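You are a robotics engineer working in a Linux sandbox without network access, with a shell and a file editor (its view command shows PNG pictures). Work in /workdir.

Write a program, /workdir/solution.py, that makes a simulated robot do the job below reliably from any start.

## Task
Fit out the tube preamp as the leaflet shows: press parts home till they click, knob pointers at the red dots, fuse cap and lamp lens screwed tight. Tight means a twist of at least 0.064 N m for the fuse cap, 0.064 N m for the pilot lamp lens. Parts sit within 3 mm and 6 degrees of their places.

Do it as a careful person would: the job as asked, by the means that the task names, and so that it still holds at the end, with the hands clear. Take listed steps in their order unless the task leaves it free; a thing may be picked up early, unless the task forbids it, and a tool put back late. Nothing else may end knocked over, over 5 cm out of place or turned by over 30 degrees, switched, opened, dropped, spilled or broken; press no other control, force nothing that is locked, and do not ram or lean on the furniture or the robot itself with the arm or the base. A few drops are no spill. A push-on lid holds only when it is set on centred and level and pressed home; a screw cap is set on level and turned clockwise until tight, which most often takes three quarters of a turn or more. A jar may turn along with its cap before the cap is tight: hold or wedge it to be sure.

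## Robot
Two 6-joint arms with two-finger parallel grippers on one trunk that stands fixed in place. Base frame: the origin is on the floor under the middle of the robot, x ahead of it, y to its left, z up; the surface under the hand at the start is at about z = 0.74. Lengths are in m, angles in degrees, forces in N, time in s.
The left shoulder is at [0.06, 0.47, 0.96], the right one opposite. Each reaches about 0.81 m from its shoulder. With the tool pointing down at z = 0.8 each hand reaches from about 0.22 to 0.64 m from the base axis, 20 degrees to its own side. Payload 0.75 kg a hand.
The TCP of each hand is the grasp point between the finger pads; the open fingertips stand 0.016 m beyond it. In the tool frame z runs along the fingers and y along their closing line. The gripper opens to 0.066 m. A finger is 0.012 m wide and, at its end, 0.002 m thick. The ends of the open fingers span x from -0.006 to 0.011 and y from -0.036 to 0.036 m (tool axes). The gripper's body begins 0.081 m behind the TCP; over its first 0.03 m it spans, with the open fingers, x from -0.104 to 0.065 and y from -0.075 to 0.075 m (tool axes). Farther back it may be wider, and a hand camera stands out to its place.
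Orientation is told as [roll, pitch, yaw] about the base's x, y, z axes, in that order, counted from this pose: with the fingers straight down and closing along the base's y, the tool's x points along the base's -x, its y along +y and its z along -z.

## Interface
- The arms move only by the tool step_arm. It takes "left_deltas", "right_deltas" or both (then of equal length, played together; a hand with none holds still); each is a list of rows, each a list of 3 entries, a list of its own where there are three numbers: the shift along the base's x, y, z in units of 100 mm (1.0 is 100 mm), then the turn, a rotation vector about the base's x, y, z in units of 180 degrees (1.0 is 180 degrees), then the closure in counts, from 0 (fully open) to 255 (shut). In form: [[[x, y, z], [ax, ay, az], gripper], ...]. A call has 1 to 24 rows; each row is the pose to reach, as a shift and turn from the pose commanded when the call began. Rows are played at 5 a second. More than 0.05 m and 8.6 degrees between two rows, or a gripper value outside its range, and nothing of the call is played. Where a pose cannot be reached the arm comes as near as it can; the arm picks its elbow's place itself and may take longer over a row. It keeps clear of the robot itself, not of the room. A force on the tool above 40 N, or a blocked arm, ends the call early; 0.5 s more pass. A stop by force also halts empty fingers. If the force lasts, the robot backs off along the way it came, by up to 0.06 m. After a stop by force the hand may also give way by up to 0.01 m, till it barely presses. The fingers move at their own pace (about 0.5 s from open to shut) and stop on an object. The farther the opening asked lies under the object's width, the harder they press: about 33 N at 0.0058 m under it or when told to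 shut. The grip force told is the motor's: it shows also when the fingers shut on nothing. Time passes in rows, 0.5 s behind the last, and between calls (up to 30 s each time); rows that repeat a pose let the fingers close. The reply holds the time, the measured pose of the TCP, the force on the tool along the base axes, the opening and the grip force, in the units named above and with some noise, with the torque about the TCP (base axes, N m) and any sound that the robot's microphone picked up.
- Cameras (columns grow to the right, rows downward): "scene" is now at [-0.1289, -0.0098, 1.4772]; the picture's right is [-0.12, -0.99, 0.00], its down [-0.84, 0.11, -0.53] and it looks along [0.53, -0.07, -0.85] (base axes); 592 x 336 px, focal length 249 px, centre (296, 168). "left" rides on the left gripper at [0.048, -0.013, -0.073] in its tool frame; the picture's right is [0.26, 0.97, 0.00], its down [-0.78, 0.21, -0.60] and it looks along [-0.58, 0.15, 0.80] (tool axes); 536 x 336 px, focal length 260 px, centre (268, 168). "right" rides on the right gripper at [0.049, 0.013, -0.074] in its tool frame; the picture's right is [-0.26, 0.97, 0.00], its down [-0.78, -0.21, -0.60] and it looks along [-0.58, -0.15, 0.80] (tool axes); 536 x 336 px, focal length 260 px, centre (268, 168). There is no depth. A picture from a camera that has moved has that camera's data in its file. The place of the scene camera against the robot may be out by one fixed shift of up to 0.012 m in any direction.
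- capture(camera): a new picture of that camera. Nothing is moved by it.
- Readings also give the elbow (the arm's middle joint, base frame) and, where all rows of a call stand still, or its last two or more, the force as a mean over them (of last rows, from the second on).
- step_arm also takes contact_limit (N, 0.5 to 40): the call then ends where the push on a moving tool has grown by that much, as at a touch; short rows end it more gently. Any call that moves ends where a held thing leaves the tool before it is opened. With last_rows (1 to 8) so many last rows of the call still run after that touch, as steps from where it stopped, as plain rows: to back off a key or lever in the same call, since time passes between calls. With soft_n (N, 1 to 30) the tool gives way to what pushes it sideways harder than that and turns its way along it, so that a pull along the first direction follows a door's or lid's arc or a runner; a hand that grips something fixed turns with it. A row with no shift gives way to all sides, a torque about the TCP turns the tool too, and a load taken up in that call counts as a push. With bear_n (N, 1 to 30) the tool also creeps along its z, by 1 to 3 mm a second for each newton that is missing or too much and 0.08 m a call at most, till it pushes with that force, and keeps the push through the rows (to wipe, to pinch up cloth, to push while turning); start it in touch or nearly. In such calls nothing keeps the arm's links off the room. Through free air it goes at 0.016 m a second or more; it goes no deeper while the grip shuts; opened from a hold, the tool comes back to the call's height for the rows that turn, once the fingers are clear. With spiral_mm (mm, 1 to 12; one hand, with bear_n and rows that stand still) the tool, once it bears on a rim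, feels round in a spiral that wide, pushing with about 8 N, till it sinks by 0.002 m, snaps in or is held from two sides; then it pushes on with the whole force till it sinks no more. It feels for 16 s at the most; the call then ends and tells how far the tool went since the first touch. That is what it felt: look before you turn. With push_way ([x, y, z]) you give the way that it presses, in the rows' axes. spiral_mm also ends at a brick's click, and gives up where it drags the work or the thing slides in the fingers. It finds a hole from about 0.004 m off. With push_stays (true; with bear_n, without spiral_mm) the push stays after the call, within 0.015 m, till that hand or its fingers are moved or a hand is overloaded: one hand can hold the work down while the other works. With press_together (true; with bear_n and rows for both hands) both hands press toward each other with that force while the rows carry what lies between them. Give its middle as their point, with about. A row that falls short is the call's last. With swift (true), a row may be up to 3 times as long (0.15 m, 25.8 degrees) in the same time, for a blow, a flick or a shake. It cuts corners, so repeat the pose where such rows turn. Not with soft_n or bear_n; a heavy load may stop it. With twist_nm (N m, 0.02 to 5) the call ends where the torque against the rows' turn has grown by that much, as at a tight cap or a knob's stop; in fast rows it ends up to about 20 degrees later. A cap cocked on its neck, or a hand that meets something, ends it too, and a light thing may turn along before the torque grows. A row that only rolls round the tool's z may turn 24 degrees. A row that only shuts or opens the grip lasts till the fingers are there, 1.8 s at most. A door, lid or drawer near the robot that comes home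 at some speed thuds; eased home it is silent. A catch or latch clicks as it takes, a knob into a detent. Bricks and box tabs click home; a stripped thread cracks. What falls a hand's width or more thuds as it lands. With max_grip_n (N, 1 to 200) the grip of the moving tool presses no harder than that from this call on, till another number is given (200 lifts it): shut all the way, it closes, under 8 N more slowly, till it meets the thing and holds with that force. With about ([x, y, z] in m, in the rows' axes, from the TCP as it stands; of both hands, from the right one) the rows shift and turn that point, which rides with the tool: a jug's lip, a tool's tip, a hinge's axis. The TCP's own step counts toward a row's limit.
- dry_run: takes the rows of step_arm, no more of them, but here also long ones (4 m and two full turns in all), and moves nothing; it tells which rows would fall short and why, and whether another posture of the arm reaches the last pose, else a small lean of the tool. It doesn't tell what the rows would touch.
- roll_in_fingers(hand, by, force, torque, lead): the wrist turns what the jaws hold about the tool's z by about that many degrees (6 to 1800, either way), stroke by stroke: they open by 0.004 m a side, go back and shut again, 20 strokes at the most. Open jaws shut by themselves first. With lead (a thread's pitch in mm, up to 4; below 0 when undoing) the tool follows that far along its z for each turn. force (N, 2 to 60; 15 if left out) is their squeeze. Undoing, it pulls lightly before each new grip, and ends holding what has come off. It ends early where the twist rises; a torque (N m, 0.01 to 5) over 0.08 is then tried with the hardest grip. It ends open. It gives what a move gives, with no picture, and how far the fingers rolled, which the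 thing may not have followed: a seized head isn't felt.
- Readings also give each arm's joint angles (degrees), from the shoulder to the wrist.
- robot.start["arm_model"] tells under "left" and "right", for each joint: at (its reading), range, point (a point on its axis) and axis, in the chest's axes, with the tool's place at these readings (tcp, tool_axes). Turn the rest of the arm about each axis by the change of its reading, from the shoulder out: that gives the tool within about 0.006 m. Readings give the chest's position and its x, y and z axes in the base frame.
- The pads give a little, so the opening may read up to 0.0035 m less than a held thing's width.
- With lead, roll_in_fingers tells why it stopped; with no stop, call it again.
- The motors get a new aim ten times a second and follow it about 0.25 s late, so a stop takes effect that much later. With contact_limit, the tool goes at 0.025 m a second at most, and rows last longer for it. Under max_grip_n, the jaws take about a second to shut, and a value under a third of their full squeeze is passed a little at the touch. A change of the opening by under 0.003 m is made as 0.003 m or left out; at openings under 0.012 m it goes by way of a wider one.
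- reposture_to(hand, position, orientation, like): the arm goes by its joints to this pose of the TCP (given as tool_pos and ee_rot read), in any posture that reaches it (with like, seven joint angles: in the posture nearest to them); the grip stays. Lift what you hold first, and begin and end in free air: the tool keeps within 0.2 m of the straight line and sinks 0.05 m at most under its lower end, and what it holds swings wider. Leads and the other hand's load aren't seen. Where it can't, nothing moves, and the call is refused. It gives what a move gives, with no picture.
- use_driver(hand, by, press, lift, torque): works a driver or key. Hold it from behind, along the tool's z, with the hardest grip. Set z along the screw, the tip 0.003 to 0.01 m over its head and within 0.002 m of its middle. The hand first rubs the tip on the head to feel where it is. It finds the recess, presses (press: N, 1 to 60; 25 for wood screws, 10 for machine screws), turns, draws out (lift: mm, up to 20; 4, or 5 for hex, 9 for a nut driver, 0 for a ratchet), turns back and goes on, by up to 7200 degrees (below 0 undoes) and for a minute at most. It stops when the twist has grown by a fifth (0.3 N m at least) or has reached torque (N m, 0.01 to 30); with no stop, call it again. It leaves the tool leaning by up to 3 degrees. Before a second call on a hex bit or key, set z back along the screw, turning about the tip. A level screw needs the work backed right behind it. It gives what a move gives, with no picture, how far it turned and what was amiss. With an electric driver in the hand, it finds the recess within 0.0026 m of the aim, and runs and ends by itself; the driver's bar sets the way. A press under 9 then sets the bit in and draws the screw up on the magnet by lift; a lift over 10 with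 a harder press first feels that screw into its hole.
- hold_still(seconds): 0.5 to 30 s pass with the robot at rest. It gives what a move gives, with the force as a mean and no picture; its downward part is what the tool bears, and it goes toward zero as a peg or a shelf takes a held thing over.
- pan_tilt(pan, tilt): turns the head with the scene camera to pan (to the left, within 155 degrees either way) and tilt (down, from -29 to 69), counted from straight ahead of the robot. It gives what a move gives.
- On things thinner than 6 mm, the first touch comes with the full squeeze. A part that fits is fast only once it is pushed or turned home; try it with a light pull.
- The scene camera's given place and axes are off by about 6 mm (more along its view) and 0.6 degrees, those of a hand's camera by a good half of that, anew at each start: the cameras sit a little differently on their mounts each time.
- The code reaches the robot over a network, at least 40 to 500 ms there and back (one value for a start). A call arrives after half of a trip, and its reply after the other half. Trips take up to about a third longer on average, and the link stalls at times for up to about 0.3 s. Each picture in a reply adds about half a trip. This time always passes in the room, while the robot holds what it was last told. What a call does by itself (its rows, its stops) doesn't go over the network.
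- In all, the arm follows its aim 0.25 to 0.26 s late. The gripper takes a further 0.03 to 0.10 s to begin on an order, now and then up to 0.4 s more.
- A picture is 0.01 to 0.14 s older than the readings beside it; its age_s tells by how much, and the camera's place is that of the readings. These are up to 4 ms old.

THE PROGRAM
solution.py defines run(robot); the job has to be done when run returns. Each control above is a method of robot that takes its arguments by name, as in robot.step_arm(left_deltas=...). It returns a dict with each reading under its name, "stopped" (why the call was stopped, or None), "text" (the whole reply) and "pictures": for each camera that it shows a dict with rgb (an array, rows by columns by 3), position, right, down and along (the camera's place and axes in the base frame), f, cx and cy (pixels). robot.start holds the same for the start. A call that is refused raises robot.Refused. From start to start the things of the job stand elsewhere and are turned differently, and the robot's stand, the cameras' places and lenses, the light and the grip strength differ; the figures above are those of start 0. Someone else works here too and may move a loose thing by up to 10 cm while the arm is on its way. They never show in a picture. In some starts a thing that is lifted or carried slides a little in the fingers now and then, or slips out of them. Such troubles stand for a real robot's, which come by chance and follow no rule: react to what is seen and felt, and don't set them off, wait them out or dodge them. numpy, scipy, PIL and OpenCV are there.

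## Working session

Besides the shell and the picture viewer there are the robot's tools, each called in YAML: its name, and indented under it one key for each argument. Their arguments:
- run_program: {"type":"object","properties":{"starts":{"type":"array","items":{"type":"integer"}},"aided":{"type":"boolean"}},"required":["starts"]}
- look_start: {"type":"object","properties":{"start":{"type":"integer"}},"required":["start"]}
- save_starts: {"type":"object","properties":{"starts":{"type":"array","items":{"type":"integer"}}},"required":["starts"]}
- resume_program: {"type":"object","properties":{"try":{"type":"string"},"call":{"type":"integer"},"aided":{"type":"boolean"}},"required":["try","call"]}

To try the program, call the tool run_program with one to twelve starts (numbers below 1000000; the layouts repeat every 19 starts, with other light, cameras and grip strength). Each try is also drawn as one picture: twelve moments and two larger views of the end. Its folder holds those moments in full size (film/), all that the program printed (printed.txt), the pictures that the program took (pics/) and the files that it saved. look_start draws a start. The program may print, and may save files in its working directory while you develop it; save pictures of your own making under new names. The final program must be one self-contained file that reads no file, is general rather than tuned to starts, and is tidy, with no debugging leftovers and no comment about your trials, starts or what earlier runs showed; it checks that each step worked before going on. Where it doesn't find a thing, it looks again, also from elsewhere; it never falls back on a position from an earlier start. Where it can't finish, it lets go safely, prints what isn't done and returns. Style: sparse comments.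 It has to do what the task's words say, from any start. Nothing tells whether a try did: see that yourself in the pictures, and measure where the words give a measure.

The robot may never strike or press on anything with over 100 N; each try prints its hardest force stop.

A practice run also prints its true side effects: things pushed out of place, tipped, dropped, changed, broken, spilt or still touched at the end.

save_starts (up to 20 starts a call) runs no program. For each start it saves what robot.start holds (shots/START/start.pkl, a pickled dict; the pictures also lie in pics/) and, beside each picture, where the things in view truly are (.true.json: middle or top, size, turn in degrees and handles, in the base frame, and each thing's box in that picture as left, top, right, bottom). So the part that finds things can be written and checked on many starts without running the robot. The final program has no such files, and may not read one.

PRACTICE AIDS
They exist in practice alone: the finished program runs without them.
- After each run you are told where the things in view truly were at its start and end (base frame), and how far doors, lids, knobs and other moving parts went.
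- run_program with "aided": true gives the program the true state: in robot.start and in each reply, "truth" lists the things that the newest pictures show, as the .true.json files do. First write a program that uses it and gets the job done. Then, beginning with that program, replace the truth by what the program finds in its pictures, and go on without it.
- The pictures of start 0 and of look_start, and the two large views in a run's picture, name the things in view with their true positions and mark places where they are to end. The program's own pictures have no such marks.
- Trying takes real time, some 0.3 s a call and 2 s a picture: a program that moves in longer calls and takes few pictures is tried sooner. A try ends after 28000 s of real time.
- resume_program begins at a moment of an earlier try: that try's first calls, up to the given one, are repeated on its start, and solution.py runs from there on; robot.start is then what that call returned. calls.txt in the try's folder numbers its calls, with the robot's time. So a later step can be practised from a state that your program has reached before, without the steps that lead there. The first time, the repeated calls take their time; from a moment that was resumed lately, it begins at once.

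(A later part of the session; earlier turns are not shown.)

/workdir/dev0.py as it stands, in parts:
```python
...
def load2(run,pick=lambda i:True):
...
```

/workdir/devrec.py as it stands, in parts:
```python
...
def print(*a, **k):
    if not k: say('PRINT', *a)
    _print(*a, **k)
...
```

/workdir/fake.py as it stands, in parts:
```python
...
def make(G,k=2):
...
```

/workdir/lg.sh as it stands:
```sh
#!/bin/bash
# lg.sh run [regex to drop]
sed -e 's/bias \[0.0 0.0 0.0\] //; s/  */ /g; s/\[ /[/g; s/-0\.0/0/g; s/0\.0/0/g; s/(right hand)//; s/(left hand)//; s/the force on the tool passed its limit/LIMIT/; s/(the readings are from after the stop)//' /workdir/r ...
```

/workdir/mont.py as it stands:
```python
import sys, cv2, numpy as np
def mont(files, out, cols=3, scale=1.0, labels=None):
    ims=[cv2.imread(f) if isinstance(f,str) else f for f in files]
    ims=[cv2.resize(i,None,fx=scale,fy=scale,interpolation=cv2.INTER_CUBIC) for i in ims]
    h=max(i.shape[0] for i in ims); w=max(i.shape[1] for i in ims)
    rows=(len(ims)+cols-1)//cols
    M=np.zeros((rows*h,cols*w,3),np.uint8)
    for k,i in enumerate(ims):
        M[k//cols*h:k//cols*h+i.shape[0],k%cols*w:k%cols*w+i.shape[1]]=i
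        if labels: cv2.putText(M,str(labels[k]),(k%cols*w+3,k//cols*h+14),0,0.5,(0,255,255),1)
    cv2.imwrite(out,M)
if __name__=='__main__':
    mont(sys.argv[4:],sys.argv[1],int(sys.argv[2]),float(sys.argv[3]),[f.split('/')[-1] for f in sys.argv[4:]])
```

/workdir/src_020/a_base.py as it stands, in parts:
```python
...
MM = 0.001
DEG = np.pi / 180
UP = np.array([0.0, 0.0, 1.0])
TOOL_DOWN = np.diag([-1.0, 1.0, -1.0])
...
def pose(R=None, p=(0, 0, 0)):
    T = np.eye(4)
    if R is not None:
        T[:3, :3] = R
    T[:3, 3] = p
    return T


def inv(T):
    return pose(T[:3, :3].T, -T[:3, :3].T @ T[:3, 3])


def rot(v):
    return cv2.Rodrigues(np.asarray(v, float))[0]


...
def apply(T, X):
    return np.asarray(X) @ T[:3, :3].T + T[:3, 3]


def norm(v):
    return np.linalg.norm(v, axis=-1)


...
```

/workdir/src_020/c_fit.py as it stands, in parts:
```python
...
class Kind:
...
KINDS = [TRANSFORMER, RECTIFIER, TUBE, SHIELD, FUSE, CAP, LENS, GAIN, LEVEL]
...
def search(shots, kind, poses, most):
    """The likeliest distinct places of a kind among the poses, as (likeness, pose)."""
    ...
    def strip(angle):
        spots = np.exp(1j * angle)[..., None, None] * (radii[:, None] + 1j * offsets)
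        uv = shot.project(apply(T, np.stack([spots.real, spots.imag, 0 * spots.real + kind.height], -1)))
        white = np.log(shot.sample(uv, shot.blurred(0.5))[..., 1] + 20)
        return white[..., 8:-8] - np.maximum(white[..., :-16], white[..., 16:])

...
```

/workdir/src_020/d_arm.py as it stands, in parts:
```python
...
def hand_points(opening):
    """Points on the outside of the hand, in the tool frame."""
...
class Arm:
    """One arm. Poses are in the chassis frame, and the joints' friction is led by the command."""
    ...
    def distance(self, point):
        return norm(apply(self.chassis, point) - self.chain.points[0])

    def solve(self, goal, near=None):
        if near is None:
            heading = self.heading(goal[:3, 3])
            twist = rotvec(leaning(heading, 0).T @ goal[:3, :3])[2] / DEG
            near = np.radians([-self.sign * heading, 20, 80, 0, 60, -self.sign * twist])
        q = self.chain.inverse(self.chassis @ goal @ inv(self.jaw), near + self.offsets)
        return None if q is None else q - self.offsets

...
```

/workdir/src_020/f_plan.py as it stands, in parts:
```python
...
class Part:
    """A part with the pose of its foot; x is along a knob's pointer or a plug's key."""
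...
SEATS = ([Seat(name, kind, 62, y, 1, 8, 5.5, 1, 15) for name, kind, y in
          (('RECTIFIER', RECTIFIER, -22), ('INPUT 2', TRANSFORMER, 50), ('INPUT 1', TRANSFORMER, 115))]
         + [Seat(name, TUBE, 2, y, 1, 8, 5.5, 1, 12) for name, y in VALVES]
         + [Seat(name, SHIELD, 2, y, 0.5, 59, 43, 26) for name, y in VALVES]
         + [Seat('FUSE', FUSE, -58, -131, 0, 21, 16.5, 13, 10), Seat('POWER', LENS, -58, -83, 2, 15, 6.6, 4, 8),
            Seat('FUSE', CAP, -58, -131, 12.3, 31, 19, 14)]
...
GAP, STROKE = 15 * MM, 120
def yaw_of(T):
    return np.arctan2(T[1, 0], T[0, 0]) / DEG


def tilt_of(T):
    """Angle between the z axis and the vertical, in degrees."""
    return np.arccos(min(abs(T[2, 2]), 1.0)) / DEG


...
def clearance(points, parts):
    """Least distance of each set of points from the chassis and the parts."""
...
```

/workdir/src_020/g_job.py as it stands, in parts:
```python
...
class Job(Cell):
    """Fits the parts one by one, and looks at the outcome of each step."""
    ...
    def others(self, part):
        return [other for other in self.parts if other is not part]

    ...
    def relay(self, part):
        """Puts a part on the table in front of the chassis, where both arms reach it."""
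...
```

```bash
cd /workdir && cat > t22.py <<'E'
from dev0 import *
import fake,sys
PL=dict(xfmr=[(90,305,-43),(90,230,-43)],rect=[(153,268,-43)],tube=[(-40,300,-43),(-40,235,-43),(20,300,-43),(20,235,-43)],
 shield=[(150,-215,-50),(150,-275,-50),(88,-215,-50),(88,-275,-50)],fuse=[(-50,-335,-50)],cap=[(15,-335,-50)],lens=[(88,-335,-50)],gain=[(15,-215,-50),(-50,-215,-50)],level=[(15,-275,-50),(-50,-275,-50)])
NM=dict(zip(PL,KINDS))
r=fake.make(globals(),2)
def study(ch,order,spare):
    C=pose(rot(UP*ch[2]*DEG),(*ch[:2],.802)); j=Job.__new__(Job); j.arms=j.left,j.right=[Arm(r,s,C) for s in('left','right')]
    j.parts=[Part(NM[n],pose(None,np.array(p)/1000)) for n in NM for p in PL[n]]
    def d(arm,T,k): 
        return 'h%4.0f t%2.0f e%3.0f c%3.0f'%(yaw_of(T[:3,:3]@TOOL_DOWN),tilt_of(T),arm.solve(T)[2]/DEG,clearance(apply(T,hand_points(k.width+GAP))[None],j.others(part))[0]/MM)
    for k in order:
        seat=SEATS[k]; kind=seat.kind
        for _ in range(3):
            loose=sorted((p for p in j.parts if p.kind is kind and not p.seated),key=lambda p:min(a.distance(p.pose[:3,3]) for a in j.arms))
            plan=j.plan(seat,loose)
            if plan:
                arm,part,m=plan; print('%-18s %-9s'%(kind.name,seat.name),arm.side[0],d(arm,m[0],kind),'|',d(arm,m[1],kind)); part.pose=seat.pose; part.seated=True; break
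            part=loose[0]; done=[]
            def take(p,g): done.append(g); return True
            def sd(goal,put): print('   relay',' '*19,j.arm.side[0],d(j.arm,done[0],kind),'|',d(j.arm,put,kind)); part.pose=goal
            j.take=take; j.set_down=sd; j.use=lambda a:setattr(j,'arm',a)
            try: j.relay(part)
            except Trouble as w: print('!!!',w); j.parts.remove(part); break
say=lambda *a:0; describe=lambda m:0
if __name__=='__main__':
    for ch in eval(sys.argv[1]):
        print(ch); study(ch,eval(sys.argv[2]),0)
E
time python3 t22.py "[(.539,.029,-3),(.539,.064,3),(.515,.064,-3)]" "[2,1,0]"; python3 t22.py "[(.539,.029,-3)]" "[0,1,2,3,4,5,6,7,8,9,10,11,12,13,14,15,16,17]"
```

```text
(0.539, 0.029, -3)
input transformer  INPUT 1   l h -20 t16 e 63 c 12 | h -20 t16 e 40 c 13
(0.539, 0.029, -3)
rectifier          RECTIFIER l h -60 t40 e 39 c  3 | h -60 t40 e 35 c 24
input transformer  INPUT 2   l h -30 t24 e 72 c  9 | h -30 t24 e 37 c 13
input transformer  INPUT 1   l h -30 t16 e 54 c 18 | h -30 t16 e 41 c  9
small tube         V4        l h -10 t24 e111 c 13 | h -41 t24 e 41 c  9
small tube         V3        l h -20 t16 e 98 c 31 | h -38 t16 e 43 c  9
small tube         V2        l h -10 t 8 e 78 c 11 | h -44 t 8 e 43 c 10
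small tube         V1        l h -20 t 4 e 66 c 29 | h -50 t 4 e 50 c 10
tube shield        V4        r h  20 t28 e 81 c 13 | h  48 t28 e 41 c  9Traceback (most recent call last):
  File "/workdir/t22.py", line 28, in <module>
    print(ch); study(ch,eval(sys.argv[2]),0)
               ~~~~~^^^^^^^^^^^^^^^^^^^^^^^^
  File "/workdir/t22.py", line 23, in study
    try: j.relay(part)
         ~~~~~~~^^^^^^
  File "all", line 1376, in relay
NameError: name 'say' is not defined

real	0m2.168s
user	0m2.298s
sys	0m0.068s
Traceback (most recent call last):
  File "/workdir/t22.py", line 28, in <module>
    print(ch); study(ch,eval(sys.argv[2]),0)
               ~~~~~^^^^^^^^^^^^^^^^^^^^^^^^
  File "/workdir/t22.py", line 23, in study
    try: j.relay(part)
         ~~~~~~~^^^^^^
  File "all", line 1376, in relay
NameError: name 'say' is not defined
```

```bash
cd /workdir && sed -i 's/^say=lambda.*/import dev0; dev0.say=lambda *a:0; dev0.describe=lambda m:0/' t22.py; python3 t22.py "[(.539,.029,-3),(.539,.064,3),(.515,.064,-3)]" "[1,2,0]"; python3 t22.py "[(.539,.029,-3),(.539,.064,3),(.515,.064,-3)]" "[1,0,2]";  python3 t22.py "[(.539,.029,-3),(.539,.064,3)]" "[0,1,2,3,4,5,6,7,8,9,10,11,12,13,14,15,16,17]"
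```

```text
(0.539, 0.029, -3)
input transformer  INPUT 2   l h -30 t24 e 72 c  9 | h -30 t24 e 37 c 13
input transformer  INPUT 1   l h -30 t16 e 54 c 12 | h -30 t16 e 41 c  9
rectifier          RECTIFIER l h -20 t40 e 66 c 13 | h -20 t40 e 38 c  5
(0.539, 0.064, 3)
input transformer  INPUT 2   l h -20 t20 e 83 c 12 | h -20 t20 e 45 c 13
input transformer  INPUT 1   l h -30 t16 e 70 c 12 | h -30 t16 e 58 c  9
rectifier          RECTIFIER l h -60 t32 e 56 c 28 | h -60 t32 e 39 c  7
(0.515, 0.064, -3)
input transformer  INPUT 2   l h -30 t16 e 73 c 14 | h -30 t16 e 45 c 13
input transformer  INPUT 1   l h -30 t16 e 69 c 12 | h -30 t16 e 62 c  9
rectifier          RECTIFIER l h -60 t28 e 44 c 30 | h -60 t28 e 39 c  9
(0.539, 0.029, -3)
input transformer  INPUT 2   l h -30 t24 e 72 c  9 | h -30 t24 e 37 c 13
rectifier          RECTIFIER l h -60 t40 e 39 c 16 | h -60 t40 e 35 c  3
input transformer  INPUT 1   l h -30 t16 e 54 c 18 | h -30 t16 e 41 c  9
(0.539, 0.064, 3)
input transformer  INPUT 2   l h -20 t20 e 83 c 12 | h -20 t20 e 45 c 13
rectifier          RECTIFIER l h -60 t32 e 56 c 14 | h -60 t32 e 39 c  7
input transformer  INPUT 1   l h -40 t 8 e 58 c 18 | h -40 t 8 e 42 c 12
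(0.515, 0.064, -3)
input transformer  INPUT 2   l h -30 t16 e 73 c 14 | h -30 t16 e 45 c 13
rectifier          RECTIFIER l h -60 t28 e 44 c 15 | h -60 t28 e 39 c  9
input transformer  INPUT 1   l h -40 t 8 e 56 c 18 | h -40 t 8 e 46 c 12
(0.539, 0.029, -3)
rectifier          RECTIFIER l h -60 t40 e 39 c  3 | h -60 t40 e 35 c 24
input transformer  INPUT 2   l h -30 t24 e 72 c  9 | h -30 t24 e 37 c 13
input transformer  INPUT 1   l h -30 t16 e 54 c 18 | h -30 t16 e 41 c  9
small tube         V4        l h -10 t24 e111 c 13 | h -41 t24 e 41 c  9
small tube         V3        l h -20 t16 e 98 c 31 | h -38 t16 e 43 c  9
small tube         V2        l h -10 t 8 e 78 c 11 | h -44 t 8 e 43 c 10
small tube         V1        l h -20 t 4 e 66 c 29 | h -50 t 4 e 50 c 10
tube shield        V4        r h  20 t28 e 81 c 13 | h  48 t28 e 41 c  9
   relay                     r h  60 t12 e 41 c 10 | h  61 t12 e 80 c 37
tube shield        V3        l h -60 t20 e 83 c 38 | h -38 t20 e 49 c  9
   relay                     r h  20 t16 e 33 c 10 | h  61 t16 e 84 c 38
tube shield        V2        l h -60 t12 e 73 c 37 | h -34 t12 e 49 c  9
   relay                     r h  50 t28 e 39 c 16 | h  61 t28 e 96 c 38
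tube shield        V1        l h -60 t 4 e 61 c 34 | h -40 t 4 e 47 c  9
fuse               FUSE      r h  30 t 0 e 97 c 21 | h  45 t 0 e 55 c  8
lamp lens          POWER     r h  20 t 4 e 57 c 30 | h  48 t 4 e 45 c  9
fuse cap           FUSE      r h  20 t 0 e 79 c 14 | h  45 t 0 e 55 c  7
   relay                     r h  60 t 4 e 82 c 11 | h  60 t 4 e 70 c 23
gain knob          GAIN 1    l h -40 t 0 e 55 c 23 | h -40 t 0 e 69 c 12
   relay                     r h  40 t 0 e 89 c 23 | h  40 t 0 e 64 c 23
level knob         LEVEL 1   l h -40 t 0 e 55 c 23 | h -40 t 0 e 57 c  8
gain knob          GAIN 2    r h  50 t24 e 87 c 12 | h  50 t24 e 40 c 11
level knob         LEVEL 2   r h  50 t12 e 83 c 46 | h  50 t12 e 38 c 11
(0.539, 0.064, 3)
rectifier          RECTIFIER l h -50 t32 e 63 c  9 | h -50 t32 e 43 c 21
input transformer  INPUT 2   l h -30 t20 e 82 c 11 | h -30 t20 e 47 c 13
input transformer  INPUT 1   l h -40 t 8 e 58 c 18 | h -40 t 8 e 42 c 12
small tube         V4        l h -20 t20 e117 c 15 | h -45 t20 e 47 c  9
small tube         V3        l h -30 t12 e104 c 27 | h -41 t12 e 50 c  9
small tube         V2        l h -10 t 0 e 81 c 11 | h -58 t 0 e 42 c  9
small tube         V1        l h -20 t 4 e 79 c 29 | h -53 t 4 e 64 c 10
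   relay                     r h  30 t16 e 43 c 12 | h  55 t16 e 79 c 40
tube shield        V4        l h -60 t20 e 86 c 38 | h -45 t20 e 43 c  9
   relay                     r h  50 t24 e 40 c 12 | h  55 t24 e 88 c 41
tube shield        V3        l h -60 t12 e 77 c 37 | h -41 t12 e 46 c  9
   relay                     r h  20 t32 e 40 c 15 | h  55 t32 e 95 c 41
tube shield        V2        l h -60 t 4 e 66 c 34 | h -38 t 4 e 48 c  9
   relay                     r h  40 t40 e 36 c 16 | h  55 t40 e102 c 41
tube shield        V1        l h -60 t 0 e 60 c 32 | h -33 t 0 e 56 c  9
fuse               FUSE      r h  20 t 4 e 88 c 21 | h  40 t 4 e 46 c  7
lamp lens          POWER     r h  20 t12 e 47 c 28 | h  43 t12 e 46 c  9
fuse cap           FUSE      r h  20 t 4 e 67 c 14 | h  40 t 4 e 47 c  7
   relay                     r h  50 t 4 e 70 c 11 | h  50 t 4 e 63 c 24
gain knob          GAIN 1    l h -40 t 0 e 60 c 23 | h -40 t 0 e 79 c 12
   relay                     r h  30 t 0 e 76 c 28 | h  30 t 0 e 56 c 23
level knob         LEVEL 1   l h -40 t 0 e 60 c 23 | h -40 t 0 e 68 c  8
   relay                     r h  40 t 4 e 42 c  9 | h  40 t 4 e 63 c 25
gain knob          GAIN 2    l h -40 t 4 e 66 c 25 | h -40 t 4 e 56 c 11
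level knob         LEVEL 2   r h  50 t20 e 77 c 57 | h  50 t20 e 42 c 10
```

```bash
cd /workdir && cat t6.py; cat t18.py; cat t17.py
```

```text
from dev0 import *
from multiprocessing import Pool
def one(run):
    S=load2(run,lambda d:d['tag'] in('at','shut','high','hover','down') ); out=[]; imp=None
    for i,s in enumerate(S):
        if s.tag=='at': ref=s; imp=None; continue
        ld=[p for p in s.parts if p[3]]
        if not ld: continue
        kind=KIND[ld[0][0]]
        s.camera=s.model.copy()
        pad=s.tool@pose(None,PAD)
        if s.tag=='shut':
            ref.camera=ref.model.copy(); imp0=Imprint(ref,kind,ld[0][1]); h,_=imp0.track(s,pad,pose(None,-PAD)@s.held); imp=Imprint(s,kind,pad@h); held=h; o=run[-7:]+' '+kind.name.split()[-1][:5]; out.append(o); continue
        if imp is None: continue
        h,m=imp.track(s,pad,held)
        m0=imp.scores(s,(pad@held)[None],imp.FINE)[0]; tr=true_of(s,kind,pad@h)
        d=unscrew(h@inv(held))
        out[-1]+=' |%s %.2f+%.2f %.1f %.1f %.1f t%.0f/%s'%(s.tag[:2],m0,m-m0,d[0]/MM,d[2]/MM,d[4]/DEG,tilt_of(pad@held),tr[1] if tr else '?')
        if m-m0>0.07: held=h
    return out
with Pool(4) as p:
    for o in p.map(one,['015_start11','015_start13','015_start14','015_start15','015_start16','016_start16','016_start15']): print('\n'.join(x.replace('-0.0','0').replace('0.0 ','0 ').replace(' 0.',' .').replace('+0.','+.')[:260] for x in o))
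from dev0 import *
# true pose of the held part in the tool frame: change from 'shut' to the next picture
for run in sorted(glob.glob('runs/020_*'),key=lambda r:int(r.split('start')[1])):
    prev=None; n=0; out=[]
    for l in open(run+'/log.txt'):
        if ' load ' not in l: continue
        import re
        tag=re.search(r':(\w+)',l)[1]
        if prev=='shut' and tag=='high':
            n+=1; mv=np.array(re.search(r'moved \[(.*?)\]',l)[1].split(),float); e=re.search(r'err \[(.*?)\] yaw (\S+) tilt (\S+)',l)
            er=np.array(e[1].split(),float) if e else np.zeros(3)
            if np.abs(mv).max()>0 or norm(er)>3.2 or (e and float(e[3])>2): out.append('   '+re.sub(r'bias \[.*?\]| +',' ',l.strip())[:130])
        prev=tag
    print(run,n); print('\n'.join(out)) if out else 0
import sys,glob,re,numpy as np,collections
np.set_printoptions(precision=1,suppress=True,linewidth=200)
v=lambda s:np.array([float(x) for x in s.split()])
R=[]
for run in sorted(glob.glob('runs/%s_*'%sys.argv[1])):
    h=None
    for l in open(run+'/log.txt'):
        m=re.match(r'\s*(\d+) (\w+) (\w+):(\w*)\s+(.*)',l)
        if not m: continue
        t=m[5]
        if t.startswith(('move','relay')):
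            h,tilt=map(float,re.findall(r'h(-?\d+) t(\d+)',t)[1]); relay=t.startswith('relay'); n=0; side=t.split()[1]
            p=v(re.findall(r'\[(.*?)\]',t)[1]); sh=np.array([-470,420 if side=='left' else -520]); r=(p[:2]-sh)/np.linalg.norm(p[:2]-sh); tt=np.array([-r[1],r[0]]); err=None
        if t.startswith('load'):
            e=re.search(r'err \[(.*?)\]',t); err=v(e[1]) if e else np.full(3,np.nan)
        if t.startswith('from'): fr=v(re.search(r'\[(.*?)\]',t)[1])
        if t.startswith('lowered') and h is not None:
            x=v(re.search(r'\[(.*?)\]',t)[1]); n+=1
            R.append((m[2] if not relay else 'relay',n,tilt,x[:2]@r,x[:2]@tt,x[2],fr[:2]@r,err[:2]@r,err[:2]@tt,err[2]))
thr=dict(recti=6.5,trans=6.5,tube=6.5,knob=7.5,lens=4.6,cap=7,fuse=5.5,shiel=19,relay=99)
for k in thr:
    for first in (True,False):
        X=np.array([x[2:] for x in R if x[0]==k and (x[1]==1)==first])
        if not len(X): continue
        ok=X[:,3]<thr[k]
        print('%-6s'%k,'first' if first else 'retry','%d/%d'%(ok.sum(),len(X)),'in rad/tan/z',X[ok,1:4].mean(0) if ok.any() else '',X[ok,1:4].std(0) if ok.any() else '','| blocked rad',np.sort(X[~ok,1]),'z %.1f'%np.median(X[~ok,3]) if (~ok).any() else '','| err',np.nanmean(X[:,5:],0),np.nanstd(X[:,5:],0))
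```

```bash
cd /workdir && python3 t17.py 020; python3 t18.py | cut -c1-140 | head -90
```

```text
recti  first 6/10 in rad/tan/z [0.4 0.1 3.1] [0.5 0.5 1. ] | blocked rad [0.8 1.  1.3 3.3] z 9.1 | err [-0.5  0.3  0.6] [1.1 0.6 0.9]
recti  retry 0/2 in rad/tan/z   | blocked rad [2.8 4.9] z 10.3 | err [-1.3  1.2  2.1] [0.2 0.3 0.1]
trans  first 8/24 in rad/tan/z [ 0.4 -0.2  3.4] [0.8 0.4 0.5] | blocked rad [0.7 1.  1.1 1.3 1.3 1.6 1.6 2.  2.1 2.2 2.3 2.3 2.4 2.5 3.  3.3] z 9.2 | err [-0.5 -0.1  0.7] [0.7 0.6 0.6]
trans  retry 3/12 in rad/tan/z [ 0.8 -0.1  3.8] [0.4 0.5 0.3] | blocked rad [0.9 1.2 2.5 2.8 2.8 2.9 3.2 3.3 3.6] z 9.6 | err [-0.5 -0.3  0.8] [0.6 0.4 0.7]
tube   first 22/48 in rad/tan/z [0.8 0.  2.9] [0.5 0.3 0.4] | blocked rad [1.1 1.2 1.3 1.4 1.5 1.7 1.8 1.8 1.9 2.  2.5 2.6 2.7 2.7 2.8 2.8 2.8 3.1 3.1 3.2 3.5 3.6 3.8 3.9 4.6 4.7] z 8.6 | err [-0.  -0.1  0. ] [0.6 0.5 0.5]
tube   retry 9/26 in rad/tan/z [ 0.5 -0.1  3.2] [0.4 0.2 0.3] | blocked rad [-0.3  0.3  0.7  0.9  1.4  1.4  1.8  1.9  2.7  3.1  3.3  3.4  3.6  3.9  3.9  5.1  5.3] z 8.7 | err [-0.4 -0.1  0.1] [0.6 0.6 0.5]
knob   first 26/49 in rad/tan/z [0.4 0.  2.9] [0.4 0.3 0.9] | blocked rad [0.6 1.3 1.7 1.7 1.7 1.8 1.8 2.4 2.5 2.5 2.5 2.7 2.8 2.8 2.9 2.9 3.  3.2 3.4 3.5 3.6 3.9 4. ] z 10.9 | err [-0.2 -0.2  0.3] [0.6 0.5 0.5]
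knob   retry 13/33 in rad/tan/z [ 0.8 -0.1  3.5] [0.8 0.3 1.2] | blocked rad [1.8 1.9 2.1 2.3 2.5 2.9 3.  3.3 3.4 3.5 3.5 3.6 3.6 3.8 3.8 3.9 4.2 4.4 4.4 5.6] z 12.6 | err [-1.  -0.1  0.5] [0.9 0.5 0.7]
lens   first 6/14 in rad/tan/z [-0.2 -0.1  3.3] [0.4 0.4 0.7] | blocked rad [-0.1 -0.1  1.   1.1  1.2  1.8  2.6  3.4] z 5.6 | err [nan nan nan] [nan nan nan]
lens   retry 3/28 in rad/tan/z [ 0.3 -0.4  3.5] [1.2 0.8 1. ] | blocked rad [0.6 0.8 0.9 1.  1.  1.2 1.2 1.4 1.4 1.5 1.6 1.7 1.7 1.7 1.9 2.  2.5 2.8 2.8 2.8 2.8 2.9 3.  3.  3.1] z 7.7 | err [nan nan nan] [nan nan nan]
cap    first 8/12 in rad/tan/z [-0.1 -0.2  3.9] [0.4 0.4 1.4] | blocked rad [1.9 2.3 2.3 2.5] z 8.7 | err [nan nan nan] [nan nan nan]
cap    retry 3/6 in rad/tan/z [-0.3 -0.1  3.9] [0.7 0.4 0.2] | blocked rad [1.9 1.9 2.6] z 7.2 | err [nan nan nan] [nan nan nan]
fuse   first 10/12 in rad/tan/z [-0.  -0.2 -0.8] [0.8 0.4 1. ] | blocked rad [1.7 2.4] z 9.1 | err [ 0.1 -0.3 -0.3] [0.6 0.7 1.2]
fuse   retry 2/13 in rad/tan/z [0.1 0.6 0.2] [0.2 0.1 1.1] | blocked rad [0.2 0.4 0.5 0.9 1.3 1.4 1.8 2.2 2.5 2.9 3.5] z 8.3 | err [-0.2 -0.5 -0. ] [0.3 0.3 0.3]
shiel  first 46/46 in rad/tan/z [-0.  -0.  -0.6] [0.8 0.7 2. ] | blocked rad []  | err [ 0.1 -0.  -0.1] [1.3 0.7 1.5]
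relay  first 71/71 in rad/tan/z [ 1.3 -0.4  4.6] [0.7 0.6 0.7] | blocked rad []  | err [-0.3  0.1  0.7] [0.8 0.7 0.7]
runs/020_start1 26
   105 recti RECTIF:high load 0.61 moved [ 1.2 1.7 -1.2] tilt 2 yaw 0   | err [-2.4 1.4 1.2] yaw -3 tilt 1
   490 shiel V3:high load 0.82 moved [0.0 0.0 0.0] tilt 2 yaw 20   | err [ 3.2 -1.5 -2.7] yaw 23 tilt 2
   566 shiel V2:high load 0.52 moved [-0.0 0.0 0.0] tilt 3 yaw 64   | err [-0.4 -0.3 -0.3] yaw 52 tilt 3
runs/020_start4 25
   155 trans INPUT2:high load 0.68 moved [ 1.8 4.3 -0.9] tilt 1 yaw -0   | err [-0.8 1.0 1.2] yaw -3 tilt 2
   422 shiel V4:high load 0.81 moved [-0.0 -0.0 -0.0] tilt 2 yaw 32   | err [-0.5 0.7 0.8] yaw 32 tilt 3
   501 shiel V3:high load 0.75 moved [-0.0 -0.0 0.0] tilt 2 yaw 15   | err [ 3.2 0.0 -1.8] yaw 14 tilt 2
   795 lens POWER:high load 0.50 moved [ 2.4 -0.1 7.2] tilt 7 yaw 26  
runs/020_start21 24
   910 shiel V1:high load 0.47 moved [0.0 0.0 0.0] tilt 3 yaw 36   | err [-1.2 0.7 0.9] yaw 36 tilt 3
   1519 knob LEVEL1:high load 0.56 moved [-0.1 3.8 1.3] tilt 1 yaw -3   | err [-0.5 -0.5 -0.6] yaw -2 tilt 1
runs/020_start22 23
   477 trans INPUT1:high load 0.71 moved [-0.0 0.2 -1.3] tilt 2 yaw -0   | err [-0.9 0.2 0.6] yaw 1 tilt 2
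   818 shiel V3:high load 0.81 moved [0.0 0.0 0.0] tilt 2 yaw 16   | err [-0.5 -0.0 -0.4] yaw 17 tilt 3
   954 shiel V1:high load 0.66 moved [-0.0 -0.0 0.0] tilt 0 yaw 17   | err [ 0.9 -3.6 0.7] yaw 17 tilt 1
   985 shiel V1:high load 0.42 moved [0.0 0.0 0.0] tilt 2 yaw 33   | err [-1.1 -0.4 0.9] yaw 34 tilt 3
runs/020_start24 24
   125 trans INPUT2:high load 0.65 moved [ 1.2 2.9 -0.2] tilt 1 yaw -0   | err [-0.3 -0.2 0.7] yaw -2 tilt 0
   351 shiel V4:high load 0.72 moved [-0.0 0.0 0.0] tilt 2 yaw 35   | err [-1.4 0.6 0.7] yaw 34 tilt 3
   422 shiel V3:high load 0.87 moved [-0.0 0.0 0.0] tilt 2 yaw 18   | err [ 1.5 -0.2 -1.0] yaw 20 tilt 3
   563 shiel V1:high load 0.53 moved [0.0 0.0 0.0] tilt 3 yaw 36   | err [-0.1 -0.0 0.7] yaw 36 tilt 3
runs/020_start25 24
   478 shiel V3:high load 0.82 moved [-0.0 0.0 0.0] tilt 2 yaw 19   | err [ 0.1 -0.8 0.5] yaw 21 tilt 3
   551 shiel V2:high load 0.58 moved [-0.0 0.0 0.0] tilt 3 yaw 64   | err [-0.8 -0.1 0.7] yaw 63 tilt 3
runs/020_start26 24
   750 shiel V3:high load 0.84 moved [-0.0 -0.0 0.0] tilt 2 yaw 20   | err [ 4.6 -1.5 -2.4] yaw 20 tilt 3
   837 shiel V2:high load 0.54 moved [-0.0 -0.0 0.0] tilt 3 yaw 65   | err [ 0.6 0.1 -0.4] yaw 64 tilt 3
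   920 shiel V1:high load 0.35 moved [-1.0 7.8 0.2] tilt 2 yaw 29   | err [ 1.3 -1.6 -7.6] yaw 27 tilt 2
runs/020_start27 18
runs/020_start28 24
   120 recti RECTIF:high load 0.60 moved [-0.4 -0.2 -2.9] tilt 3 yaw 1   | err [0.2 0.5 1.8] yaw 0 tilt 2
   642 shiel V2:high load 0.58 moved [-0.0 -0.0 -0.0] tilt 3 yaw 70   | err [-0.7 -0.3 0.9] yaw 69 tilt 3
   775 fuse FUSE:high load 0.67 moved [ 0.0 -0.0 0.0] tilt 1 yaw 17   | err [ 1.0 -1.0 -1.4] yaw 15 tilt 3
runs/020_start29 25
   462 shiel V3:high load 0.82 moved [-0.0 0.0 0.0] tilt 2 yaw 24   | err [ 3.1 -0.4 -1.7] yaw 24 tilt 3
   605 shiel V1:high load 0.43 moved [-0.0 0.0 0.0] tilt 3 yaw 33   | err [-0.6 0.1 0.9] yaw 32 tilt 3
runs/020_start30 24
   593 shiel V3:high load 0.82 moved [-0.0 -0.0 -0.0] tilt 2 yaw 19   | err [-0.8 0.0 0.4] yaw 26 tilt 3
   675 shiel V2:high load 0.38 moved [-0.0 -0.0 -0.0] tilt 3 yaw 63   | err [ 0.2 -0.5 0.5] yaw 61 tilt 3
runs/020_start31 25
   135 trans INPUT2:high load 0.74 moved [-0.0 -0.0 -1.4] tilt 2 yaw 0   | err [ 0.3 -0.2 0.7] yaw 0 tilt 2
   527 shiel V2:high load 0.51 moved [ 0.0 -0.0 0.0] tilt 3 yaw 69   | err [-0.1 0.1 -0.5] yaw 68 tilt 3
   602 shiel V1:high load 0.43 moved [ 0.0 -0.0 0.0] tilt 3 yaw 34   | err [-1.0 -0.1 0.7] yaw 33 tilt 3/workdir/t17.py:26: RuntimeWarning: Mean of empty slice
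  print('%-6s'%k,'first' if first else 'retry','%d/%d'%(ok.sum(),len(X)),'in rad/tan/z',X[ok,1:4].mean(0) if ok.any() else '',X[ok,1:4].std(0) if ok.any() else '','| blocked rad',np.sort(X[~ok,1]),'z %.1f'%np.median(X[~ok,3]) if (~ok).any() else '','| err',np.nanmean(X[:,5:],0),np.nanstd(X[:,5:],0))
numpy/lib/_nanfunctions_impl.py:2015: RuntimeWarning: Degrees of freedom <= 0 for slice.
  var = nanvar(a, axis=axis, dtype=dtype, out=out, ddof=ddof,
```

```bash
cd /workdir && cat > t23.py <<'E'
from dev0 import *
S=load2('020_start4',lambda m:m['step'].startswith(('lens','cap')))
for s in S[:6]+S[-8:]:
    print(s.step,s.tag,int(s.t),[(t['name'],np.round(apply(inv(s.true),t['centre'])*1000,1),t['tilt']) for t in s.truth if 'lens' in t['name'] or 'cap' in t['name'] or 'lamp' in t['name']])
E
python3 t23.py; ./lg.sh 020_start4 "zzz" 150 | grep "lens POWER" | head -90
```

```text
lens POWER pre 780 []
lens POWER at 783 []
lens POWER at 786 []
lens POWER shut 787 []
lens POWER high 795 []
lens POWER high 801 []
cap FUSE at 1110 []
cap FUSE shut 1112 []
cap FUSE high 1118 []
cap FUSE down 1121 []
cap FUSE screw 1129 []
cap FUSE screw 1265 []
cap FUSE screw 1277 []
cap FUSE screw 1290 []
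 776 lens POWER: wall 1471
 776 lens POWER: move right [88 -335 -30] h20 t4 [-58 -83 24] h45 t4
 781 lens POWER:pre locate 0.37 0.74 [0.8 -0.4 2.2] yaw 0 
 783 lens POWER:at locate 0.42 0.74 [0.2 0 -1.4] yaw 0 
 783 lens POWER:at grasp error [1.1 -1.0 4.1]
 786 lens POWER:at locate 0.41 0.83 [0 0.1 0.2] yaw 0 
 786 lens POWER:at grasp error [-1.4 -0.2 -2.2]
 788 lens POWER:shut width 19.0
 788 lens POWER:shut load 0.88 moved [0.1 -1.3 -0.7] tilt 1 yaw -0 
 795 lens POWER:high load 0.50 moved [2.4 -0.1 7.2] tilt 7 yaw 26 bias [-1.1 -0.4 -0.2] 
 795 lens POWER:down from [-5.0 -3.1 23.4]
 799 lens POWER:down lowered [0.6 -0.7 9.8] tilt 0.8 F [-11.7 -13.2 11.4]
 800 lens POWER:down nudged [-0.7 -1.7 9.8] F [-7.6 -8.5 5.6]
 802 lens POWER:high load 0.47 moved [0 0 0] tilt 0 yaw 26 bias [-0.7 0.2 -0.6] 
 802 lens POWER:down from [-1.7 -2.7 23.1]
 804 lens POWER:down lowered [1.4 0.1 9.0] tilt 0.6 F [-12.1 -14.2 9.3]
 806 lens POWER:down nudged [1.7 0.6 9.1] F [11.9 13.4 10.4]
 807 lens POWER:high load 0.50 moved [0 0 0] tilt 0 yaw 25 bias [-0.6 0.2 -0.7] 
 807 lens POWER:down from [0.9 -0.3 25.0]
 810 lens POWER:down lowered [1.6 1.9 9.1] tilt 0.4 F [-13.3 -14.6 6.2]
 811 lens POWER:down nudged [1.7 2.1 9.0] F [12.2 12.9 10]
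 828 lens POWER:down >> the right tool went since the first touch: [0023, 0006, 0009]
 828 lens POWER:down load 0.45 moved [-0.7 0.9 1.9] tilt 2 yaw 25 bias [-0.7 0.2 -0.7] 
 828 lens POWER:down entered [0.6 3.0 7.6] F [-12.8 -13.8 9.2]
 830 lens POWER:high load 0.47 moved [0 0 0] tilt 2 yaw 26 bias [-0.3 0.2 -0.5] 
 830 lens POWER:down from [0.6 2.5 30.1]
 834 lens POWER:down lowered [1.1 1.0 8.0] tilt 0.4 F [-10.1 -10 6.1]
 836 lens POWER:down nudged [1.3 1.2 8.0] F [3.7 5.0 8.0]
 837 lens POWER:high load 0.46 moved [0 0 0] tilt 0 yaw 25 bias [-0.5 0.3 -0.3] 
 837 lens POWER:down from [0.8 1.4 24.8]
 840 lens POWER:down lowered [2.3 1.9 8.0] tilt 0.1 F [5.6 5.9 9.2]
 841 lens POWER:down nudged [2.3 2.0 8.1] F [12.0 13.7 8.3]
 842 lens POWER:high load 0.47 moved [0 0 0] tilt 0 yaw 25 bias [-0.6 0.4 -0.6] 
 842 lens POWER:down from [0.8 0.4 24.7]
 845 lens POWER:down lowered [1.8 2.2 7.9] tilt 0.4 F [-10.2 -12.1 5.5]
 847 lens POWER:down nudged [1.8 2.1 7.9] F [12.5 14.6 7.9]
 863 lens POWER:down >> the right tool went since the first touch: [0004, 0005, 0002]
 863 lens POWER:down load 0.46 moved [0 0 1.8] tilt 2 yaw 25 bias [-0.6 0.4 -0.6] 
 863 lens POWER:down entered [2.1 1.4 7.6] F [6.7 9.5 8.0]
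 866 lens POWER:high load 0.48 moved [0 0 0] tilt 1 yaw 25 bias [-0.1 -0.2 -0.2] 
 866 lens POWER:down from [2.4 0.9 34.7]
 870 lens POWER:down lowered [1.9 2.5 8.3] tilt 1.0 F [-0.9 -0.7 8.2]
 872 lens POWER:down nudged [1.9 2.5 8.3] F [10 10.3 7.9]
 873 lens POWER:high load 0.47 moved [0 0 0] tilt 0 yaw 25 bias [-0.6 0.2 -0.4] 
 873 lens POWER:down from [0.7 2.4 25.6]
 876 lens POWER:down lowered [0.5 1.9 7.9] tilt 0.3 F [-3.2 -2.8 7.7]
 877 lens POWER:down nudged [0.6 2.1 7.9] F [-2.2 -2.3 6.3]
 878 lens POWER:high load 0.48 moved [0 0 0] tilt 0 yaw 25 bias [-0.4 0.3 -0.8] 
 878 lens POWER:down from [0.9 2.3 27.3]
 881 lens POWER:down lowered [2.5 1.5 7.2] tilt 0.6 F [-12.7 -14.2 5.5]
 883 lens POWER:down nudged [2.6 1.8 7.2] F [-3.5 -4.0 5.9]
 900 lens POWER:down >> the right tool went since the first touch: [0012, 0016, 0002]
 900 lens POWER:down load 0.50 moved [0 0 0] tilt 0 yaw 25 bias [-0.4 0.3 -0.8] 
 900 lens POWER:down entered [3.7 -0.1 7.4] F [-9.5 -8.3 8.5]
 902 lens POWER:high load 0.51 moved [-1.2 1.1 -2.9] tilt 3 yaw 25 bias [-0.4 0.2 -0.6] 
 902 lens POWER:high PRINT POWER: the lamp lens does not go in
 907 lens POWER:high load 0.48 moved [0.8 2.2 0.4] tilt 1 yaw 31 bias [-0.7 0.3 0] 
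 907 lens POWER:down from [0 -0.5 21.6]
 910 lens POWER:down lowered [1.5 1.2 5.2] tilt 0.4 F [-4.9 -5.9 8.4]
 914 lens POWER: wall 1805
 914 lens POWER: move right [-184 -149 -42] h50 t4 [-58 -83 24] h45 t4
 915 lens POWER:pre locate 0.33 0.74 [-0.1 0.9 0.2] yaw 31 
 918 lens POWER:at locate 0.31 0.83 [0.1 0 -0.3] yaw 31 
 918 lens POWER:at grasp error [0.1 1.4 2.6]
 919 lens POWER:shut width 19.0
 919 lens POWER:shut load 0.88 moved [0 0 0] tilt 0 yaw 31 bias [-0.8 0.3 -0.2] 
 925 lens POWER:high load 0.86 moved [0 0 0] tilt 1 yaw 27 bias [-0.5 -0.2 -0.6] 
 925 lens POWER:down from [-0.9 0.9 26.4]
 928 lens POWER:down lowered [1.9 -0.1 5.9] tilt 0.8 F [-15.9 -17.4 5.3]
 929 lens POWER:down nudged [2.1 0.1 5.9] F [13.5 15.5 10.4]
 931 lens POWER:high load 0.84 moved [0 0 0] tilt 0 yaw 26 bias [-0.8 -0.2 -0.7] 
 931 lens POWER:down from [1.8 -0.7 21.9]
 933 lens POWER:down lowered [2.0 2.2 5.8] tilt 0.4 F [10.6 11.9 8.8]
 935 lens POWER:down nudged [1.6 1.7 5.8] F [14.4 16.0 10.6]
 936 lens POWER:high load 0.84 moved [0 0 0] tilt 0 yaw 27 bias [-1.0 -0.6 -0.7] 
 936 lens POWER:down from [0.9 1.4 25.8]
 939 lens POWER:down lowered [0.3 0.9 5.0] tilt 0.9 F [1.4 1.5 6.9]
 940 lens POWER:down nudged [-0.1 0.2 2.8] F [-12.1 -13.8 2.0]
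 940 lens POWER:down load 0.86 moved [0.8 0.7 2.3] tilt 4 yaw 27 bias [-1.1 -0.7 -0.7] 
 940 lens POWER:down entered [-0.9 -0.6 2.3] F [-12.1 -13.8 2.0]
 943 lens POWER:screw heading 105 tilt 4
 950 lens POWER:screw start [1.1 1.3 1.6] [1.6 -0.5 0.5]
 952 lens POWER:screw width 19.0
 956 lens POWER:screw stroke [3.0 -1.0 -1.0] F [0.1 1.1 2.2] w 19.0
 962 lens POWER:screw start [-0.5 -0.1 1.5] [-0.5 -0.1 1.5]
 963 lens POWER:screw width 19.0
 968 lens POWER:screw stroke [-2.0 4.0 2.0] F [-5.2 -8.1 3.4] w 19.0
 974 lens POWER:screw start [-0.1 0.6 1.6] [-0.1 0.6 1.6]
 975 lens POWER:screw width 19.0
 980 lens POWER:screw stroke [3.0 2.0 4.0] F [-15.5 -20.5 2.4] w 19.0
```

```bash
cd /workdir && grep -h "locate" runs/020_*/log.txt | python3 -c "
import sys,re,numpy as np,collections
D=collections.defaultdict(list)
for l in sys.stdin:
    m=re.match(r'\s*(\d+) (\w+) (\w+):(\w*)\s+locate (\S+) (\S+) \[(.*?)\]',l)
    D[m[2],m[4]].append((float(m[5]),float(m[6]),np.linalg.norm(np.array(m[7].split(),float))))
np.set_printoptions(precision=2,suppress=True,linewidth=200)
for k,v in D.items():
    v=np.array(v); print('%-6s %-4s %3d'%(*k,len(v)),'score',np.sort(v[:,0])[:5],np.median(v[:,0]),'share',np.sort(v[:,1])[:5],np.median(v[:,1]),'jump',np.sort(v[:,2])[::-1][:5].round(0))
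"; for r in runs/020_*; do grep -H "locate" $r/log.txt | grep -v recti | python3 -c "
import sys,re,numpy as np
for l in sys.stdin:
    m=re.search(r'locate (\S+) (\S+) \[(.*?)\]',l)
    if float(m[1])<.27 or float(m[2])<.5 or np.linalg.norm(np.array(m[3].split(),float))>6: print(re.sub(' +',' ',l.strip().replace('runs/020_start','').replace('/log.txt','')))
"; done
```

```text
recti  pre   48 score [0. 0. 0. 0. 0.] 0.315 share [0.17 0.41 0.44 0.57 0.57] 0.69 jump [23. 23.  5.  4.  3.]
recti  at    29 score [0.14 0.16 0.17 0.17 0.17] 0.22 share [0.4  0.51 0.55 0.58 0.61] 0.67 jump [15.  8.  3.  2.  2.]
trans  pre   25 score [0.45 0.48 0.49 0.51 0.51] 0.56 share [0.69 0.71 0.72 0.73 0.79] 0.85 jump [12.  3.  3.  3.  2.]
trans  at    26 score [0.43 0.46 0.47 0.47 0.47] 0.55 share [0.62 0.69 0.72 0.74 0.76] 0.825 jump [1. 1. 1. 1. 1.]
tube   pre   48 score [0.34 0.36 0.36 0.36 0.37] 0.42 share [0.62 0.7  0.7  0.71 0.73] 0.79 jump [2. 2. 2. 2. 2.]
tube   at    57 score [0.32 0.33 0.34 0.34 0.34] 0.44 share [0.67 0.68 0.68 0.69 0.7 ] 0.79 jump [1. 1. 1. 1. 1.]
shiel  pre   95 score [0.31 0.31 0.32 0.33 0.33] 0.42 share [0.46 0.49 0.49 0.51 0.51] 0.62 jump [16. 14.  9.  4.  3.]
shiel  at   122 score [0.24 0.29 0.3  0.31 0.32] 0.455 share [0.43 0.44 0.44 0.44 0.47] 0.63 jump [3. 2. 2. 2. 2.]
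fuse   pre   12 score [0.5  0.51 0.51 0.52 0.52] 0.53 share [0.74 0.74 0.74 0.77 0.8 ] 0.815 jump [2. 1. 1. 1. 1.]
fuse   at    12 score [0.44 0.47 0.49 0.5  0.51] 0.51 share [0.79 0.8  0.81 0.81 0.81] 0.82 jump [1. 1. 1. 1. 1.]
lens   pre   14 score [0.27 0.31 0.32 0.33 0.33] 0.36 share [0.47 0.53 0.63 0.63 0.68] 0.68 jump [3. 2. 2. 2. 2.]
lens   at    17 score [0.25 0.27 0.29 0.31 0.32] 0.37 share [0.57 0.57 0.63 0.74 0.74] 0.77 jump [2. 2. 1. 1. 1.]
cap    pre   12 score [0.5  0.51 0.52 0.53 0.54] 0.545 share [0.71 0.76 0.81 0.81 0.81] 0.835 jump [3. 2. 2. 2. 2.]
cap    at    15 score [0.45 0.48 0.49 0.53 0.53] 0.54 share [0.79 0.82 0.82 0.85 0.85] 0.87 jump [2. 1. 1. 1. 0.]
knob   pre   80 score [0.   0.02 0.05 0.25 0.26] 0.47 share [0.   0.   0.   0.58 0.58] 0.74 jump [15. 14.  3.  3.  3.]
knob   at    85 score [0.22 0.22 0.23 0.23 0.23] 0.4 share [0.66 0.69 0.69 0.69 0.69] 0.83 jump [2. 2. 1. 1. 1.]
1: 478 shiel V3:at locate 0.35 0.48 [ 0.5 -1.0 -2.3] yaw -1 | err [-0.2 -1.8 -0.4] yaw 4 tilt 0
1: 481 shiel V3:at locate 0.35 0.43 [ 0.1 -0.1 -0.3] yaw -1 | err [-0.1 -1.9 -0.7] yaw 4 tilt 0
1:1232 knob GAIN1:at locate 0.24 0.83 [ 0.0 -0.0 -0.2] yaw -0 | err [-0.3 -0.7 0.8] yaw -1 tilt 0
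1:1478 knob GAIN2:at locate 0.24 0.86 [ 0.1 0.1 -0.3] yaw 8 | err [0.3 0.2 1.5] yaw 8 tilt 0
21: 723 shiel V3:at locate 0.37 0.44 [ 0.1 -0.6 -1.2] yaw -2 | err [-0.5 -0.3 0.1] yaw -1 tilt 0
21: 731 shiel V3:at locate 0.34 0.47 [ 0.0 -0.1 -0.1] yaw -2 | err [-0.2 -0.5 -0.5] yaw -1 tilt 0
21: 967 lens POWER:pre locate 0.33 0.47 [ 0.2 -0.7 0.2] yaw 0
21:1410 knob GAIN1:at locate 0.23 0.83 [ 0.1 -0.1 -0.4] yaw -1 | err [-1.3 -0.3 1.4] yaw -1 tilt 0
22: 890 shiel V2:at locate 0.33 0.49 [-0.0 -0.2 -0.9] yaw 36 | err [-0.6 0.1 0.3] yaw 38 tilt 0
22: 969 shiel V1:pre locate 0.35 0.54 [-4.8 7.2 0.2] yaw 17 | err [-0.8 -0.1 0.7] yaw 17 tilt 0
22:1473 knob GAIN1:at locate 0.24 0.80 [ 0.0 0.0 -0.1] yaw -0 | err [-2.2 -0.2 1.9] yaw 0 tilt 0
22:1502 knob LEVEL1:pre locate 0.00 0.00 [-0.1 0.5 0.3] yaw -0
24: 415 shiel V3:at locate 0.35 0.48 [ 0.4 -0.8 -1.6] yaw -2 | err [-1.0 0.3 -0.0] yaw 0 tilt 0
24:1022 knob GAIN1:pre locate 0.25 0.74 [-0.9 1.2 0.8] yaw 0 | err [-0.6 0.9 1.3] yaw 0 tilt 0
24:1024 knob GAIN1:at locate 0.22 0.80 [-0.2 -0.2 -0.2] yaw 0 | err [-0.8 0.8 1.1] yaw 0 tilt 0
25: 364 shiel V4:pre locate 0.44 0.49 [ 0.5 -0.4 0.9] yaw 0 | err [-1.5 -0.4 1.4] yaw 0 tilt 0
25:1042 knob GAIN1:at locate 0.24 0.80 [-0.0 0.1 -0.1] yaw 1 | err [-1.1 -1.0 0.3] yaw 1 tilt 0
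25:1183 knob LEVEL2:pre locate 0.02 0.00 [-0.4 0.7 -0.1] yaw 0
26: 346 trans INPUT2:pre locate 0.52 0.69 [-11.3 3.0 0.1] yaw 0 | err [0.8 0.2 0.6] yaw 0 tilt 0
26: 607 shiel V4:at locate 0.47 0.47 [-0.2 -0.1 0.7] yaw 0 | err [0.1 0.2 1.9] yaw 0 tilt 0
26: 740 shiel V3:at locate 0.35 0.47 [-0.0 -0.0 0.0] yaw -1 | err [ 0.7 -0.8 -1.4] yaw 2 tilt 0
26: 826 shiel V2:at locate 0.37 0.49 [-0.2 -0.0 -0.9] yaw 40 | err [-0.9 0.4 0.2] yaw 40 tilt 0
26: 909 shiel V1:at locate 0.36 0.48 [-0.2 0.4 0.3] yaw 9 | err [0.0 0.3 0.4] yaw 8 tilt 0
26:1397 knob GAIN1:at locate 0.26 0.86 [ 0.0 0.0 -0.3] yaw 0 | err [-1.5 0.1 1.3] yaw 1 tilt 0
27: 630 shiel V4:pre locate 0.53 0.49 [ 1.1 1.0 -1.2] yaw 0 | err [ 0.1 1.0 -0.7] yaw 0 tilt 0
27: 788 lens POWER:at locate 0.25 0.57 [-0.3 0.1 0.4] yaw 0
27:1154 knob GAIN1:pre locate 0.49 0.68 [10.8 8.8 0.8] yaw -1 | err [-9.2 -6.2 -0.7] yaw -2 tilt 3
27:1159 knob GAIN1:pre locate 0.49 0.84 [13.1 7.5 -0.4] yaw -1 | err [-0.1 -0.7 0.9] yaw -2 tilt 0
27:1189 knob GAIN1:at locate 0.26 0.83 [-0.0 -0.0 -0.0] yaw -1 | err [-1.4 -0.9 1.6] yaw 0 tilt 0
28:1212 knob GAIN1:pre locate 0.05 0.00 [0.3 0.4 0.6] yaw 1
29: 451 shiel V3:at locate 0.35 0.44 [ 0.6 -1.0 -2.1] yaw 1 | err [ 1.0 0.1 -0.8] yaw 2 tilt 0
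29: 998 knob GAIN1:at locate 0.23 0.83 [ 0.1 0.1 -0.5] yaw 1 | err [-0.7 1.0 0.9] yaw 1 tilt 0
29:1124 knob GAIN2:at locate 0.23 0.86 [0.1 0.3 0.1] yaw -0 | err [-1.1 1.6 1.5] yaw 1 tilt 0
30:1202 knob GAIN1:at locate 0.24 0.80 [ 0.0 0.0 -0.3] yaw 3 | err [-1.1 1.0 1.0] yaw 3 tilt 0
31: 340 shiel V4:at locate 0.54 0.49 [-0.4 0.1 0.4] yaw 0 | err [-0.3 -0.2 -0.1] yaw 0 tilt 0
31: 591 shiel V1:pre locate 0.34 0.46 [-0.3 0.6 0.9] yaw 12 | err [-0.9 -0.0 1.4] yaw 11 tilt 0
31:1020 knob GAIN1:at locate 0.22 0.77 [-0.3 -0.3 -0.2] yaw 0 | err [-0.3 0.0 0.5] yaw 0 tilt 0
31:1141 knob GAIN2:at locate 0.23 0.83 [-0.0 -0.1 0.1] yaw 2 | err [-0.3 -0.1 1.1] yaw 2 tilt 0
4: 490 shiel V3:at locate 0.31 0.49 [ 0.4 -0.8 -1.9] yaw -2 | err [ 1.2 -0.9 -0.5] yaw -2 tilt 0
4: 494 shiel V3:at locate 0.30 0.44 [ 0.2 -0.1 -0.3] yaw -2 | err [ 1.4 -1.0 -0.8] yaw -2 tilt 0
4: 614 shiel V1:at locate 0.41 0.47 [ 1.1 0.7 -0.4] yaw 0 | err [6.2 3.0 2.1] yaw -0 tilt 0
4: 620 shiel V1:at locate 0.24 0.63 [-0.7 -0.2 0.1] yaw 0 | err [5.5 2.9 2.2] yaw -0 tilt 0
4: 634 shiel V1:pre locate 0.42 0.59 [-14.6 -7.4 -0.8] yaw 0 | err [-9.4 -4.8 1.5] yaw -0 tilt 0
4: 640 shiel V1:pre locate 0.47 0.70 [12.3 5.7 1.1] yaw 0 | err [3.0 0.9 2.6] yaw -0 tilt 0
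4:1324 knob GAIN1:pre locate 0.26 0.74 [-2.1 -0.6 1.8] yaw 1 | err [-1.9 -1.9 2.3] yaw -0 tilt 0
4:1326 knob GAIN1:at locate 0.24 0.86 [ 0.1 -0.0 -0.2] yaw 1 | err [-1.8 -1.9 2.1] yaw -0 tilt 0
4:1329 knob GAIN1:at locate 0.24 0.83 [-0.1 0.0 0.1] yaw 1 | err [-1.9 -1.9 2.2] yaw -0 tilt 0
```

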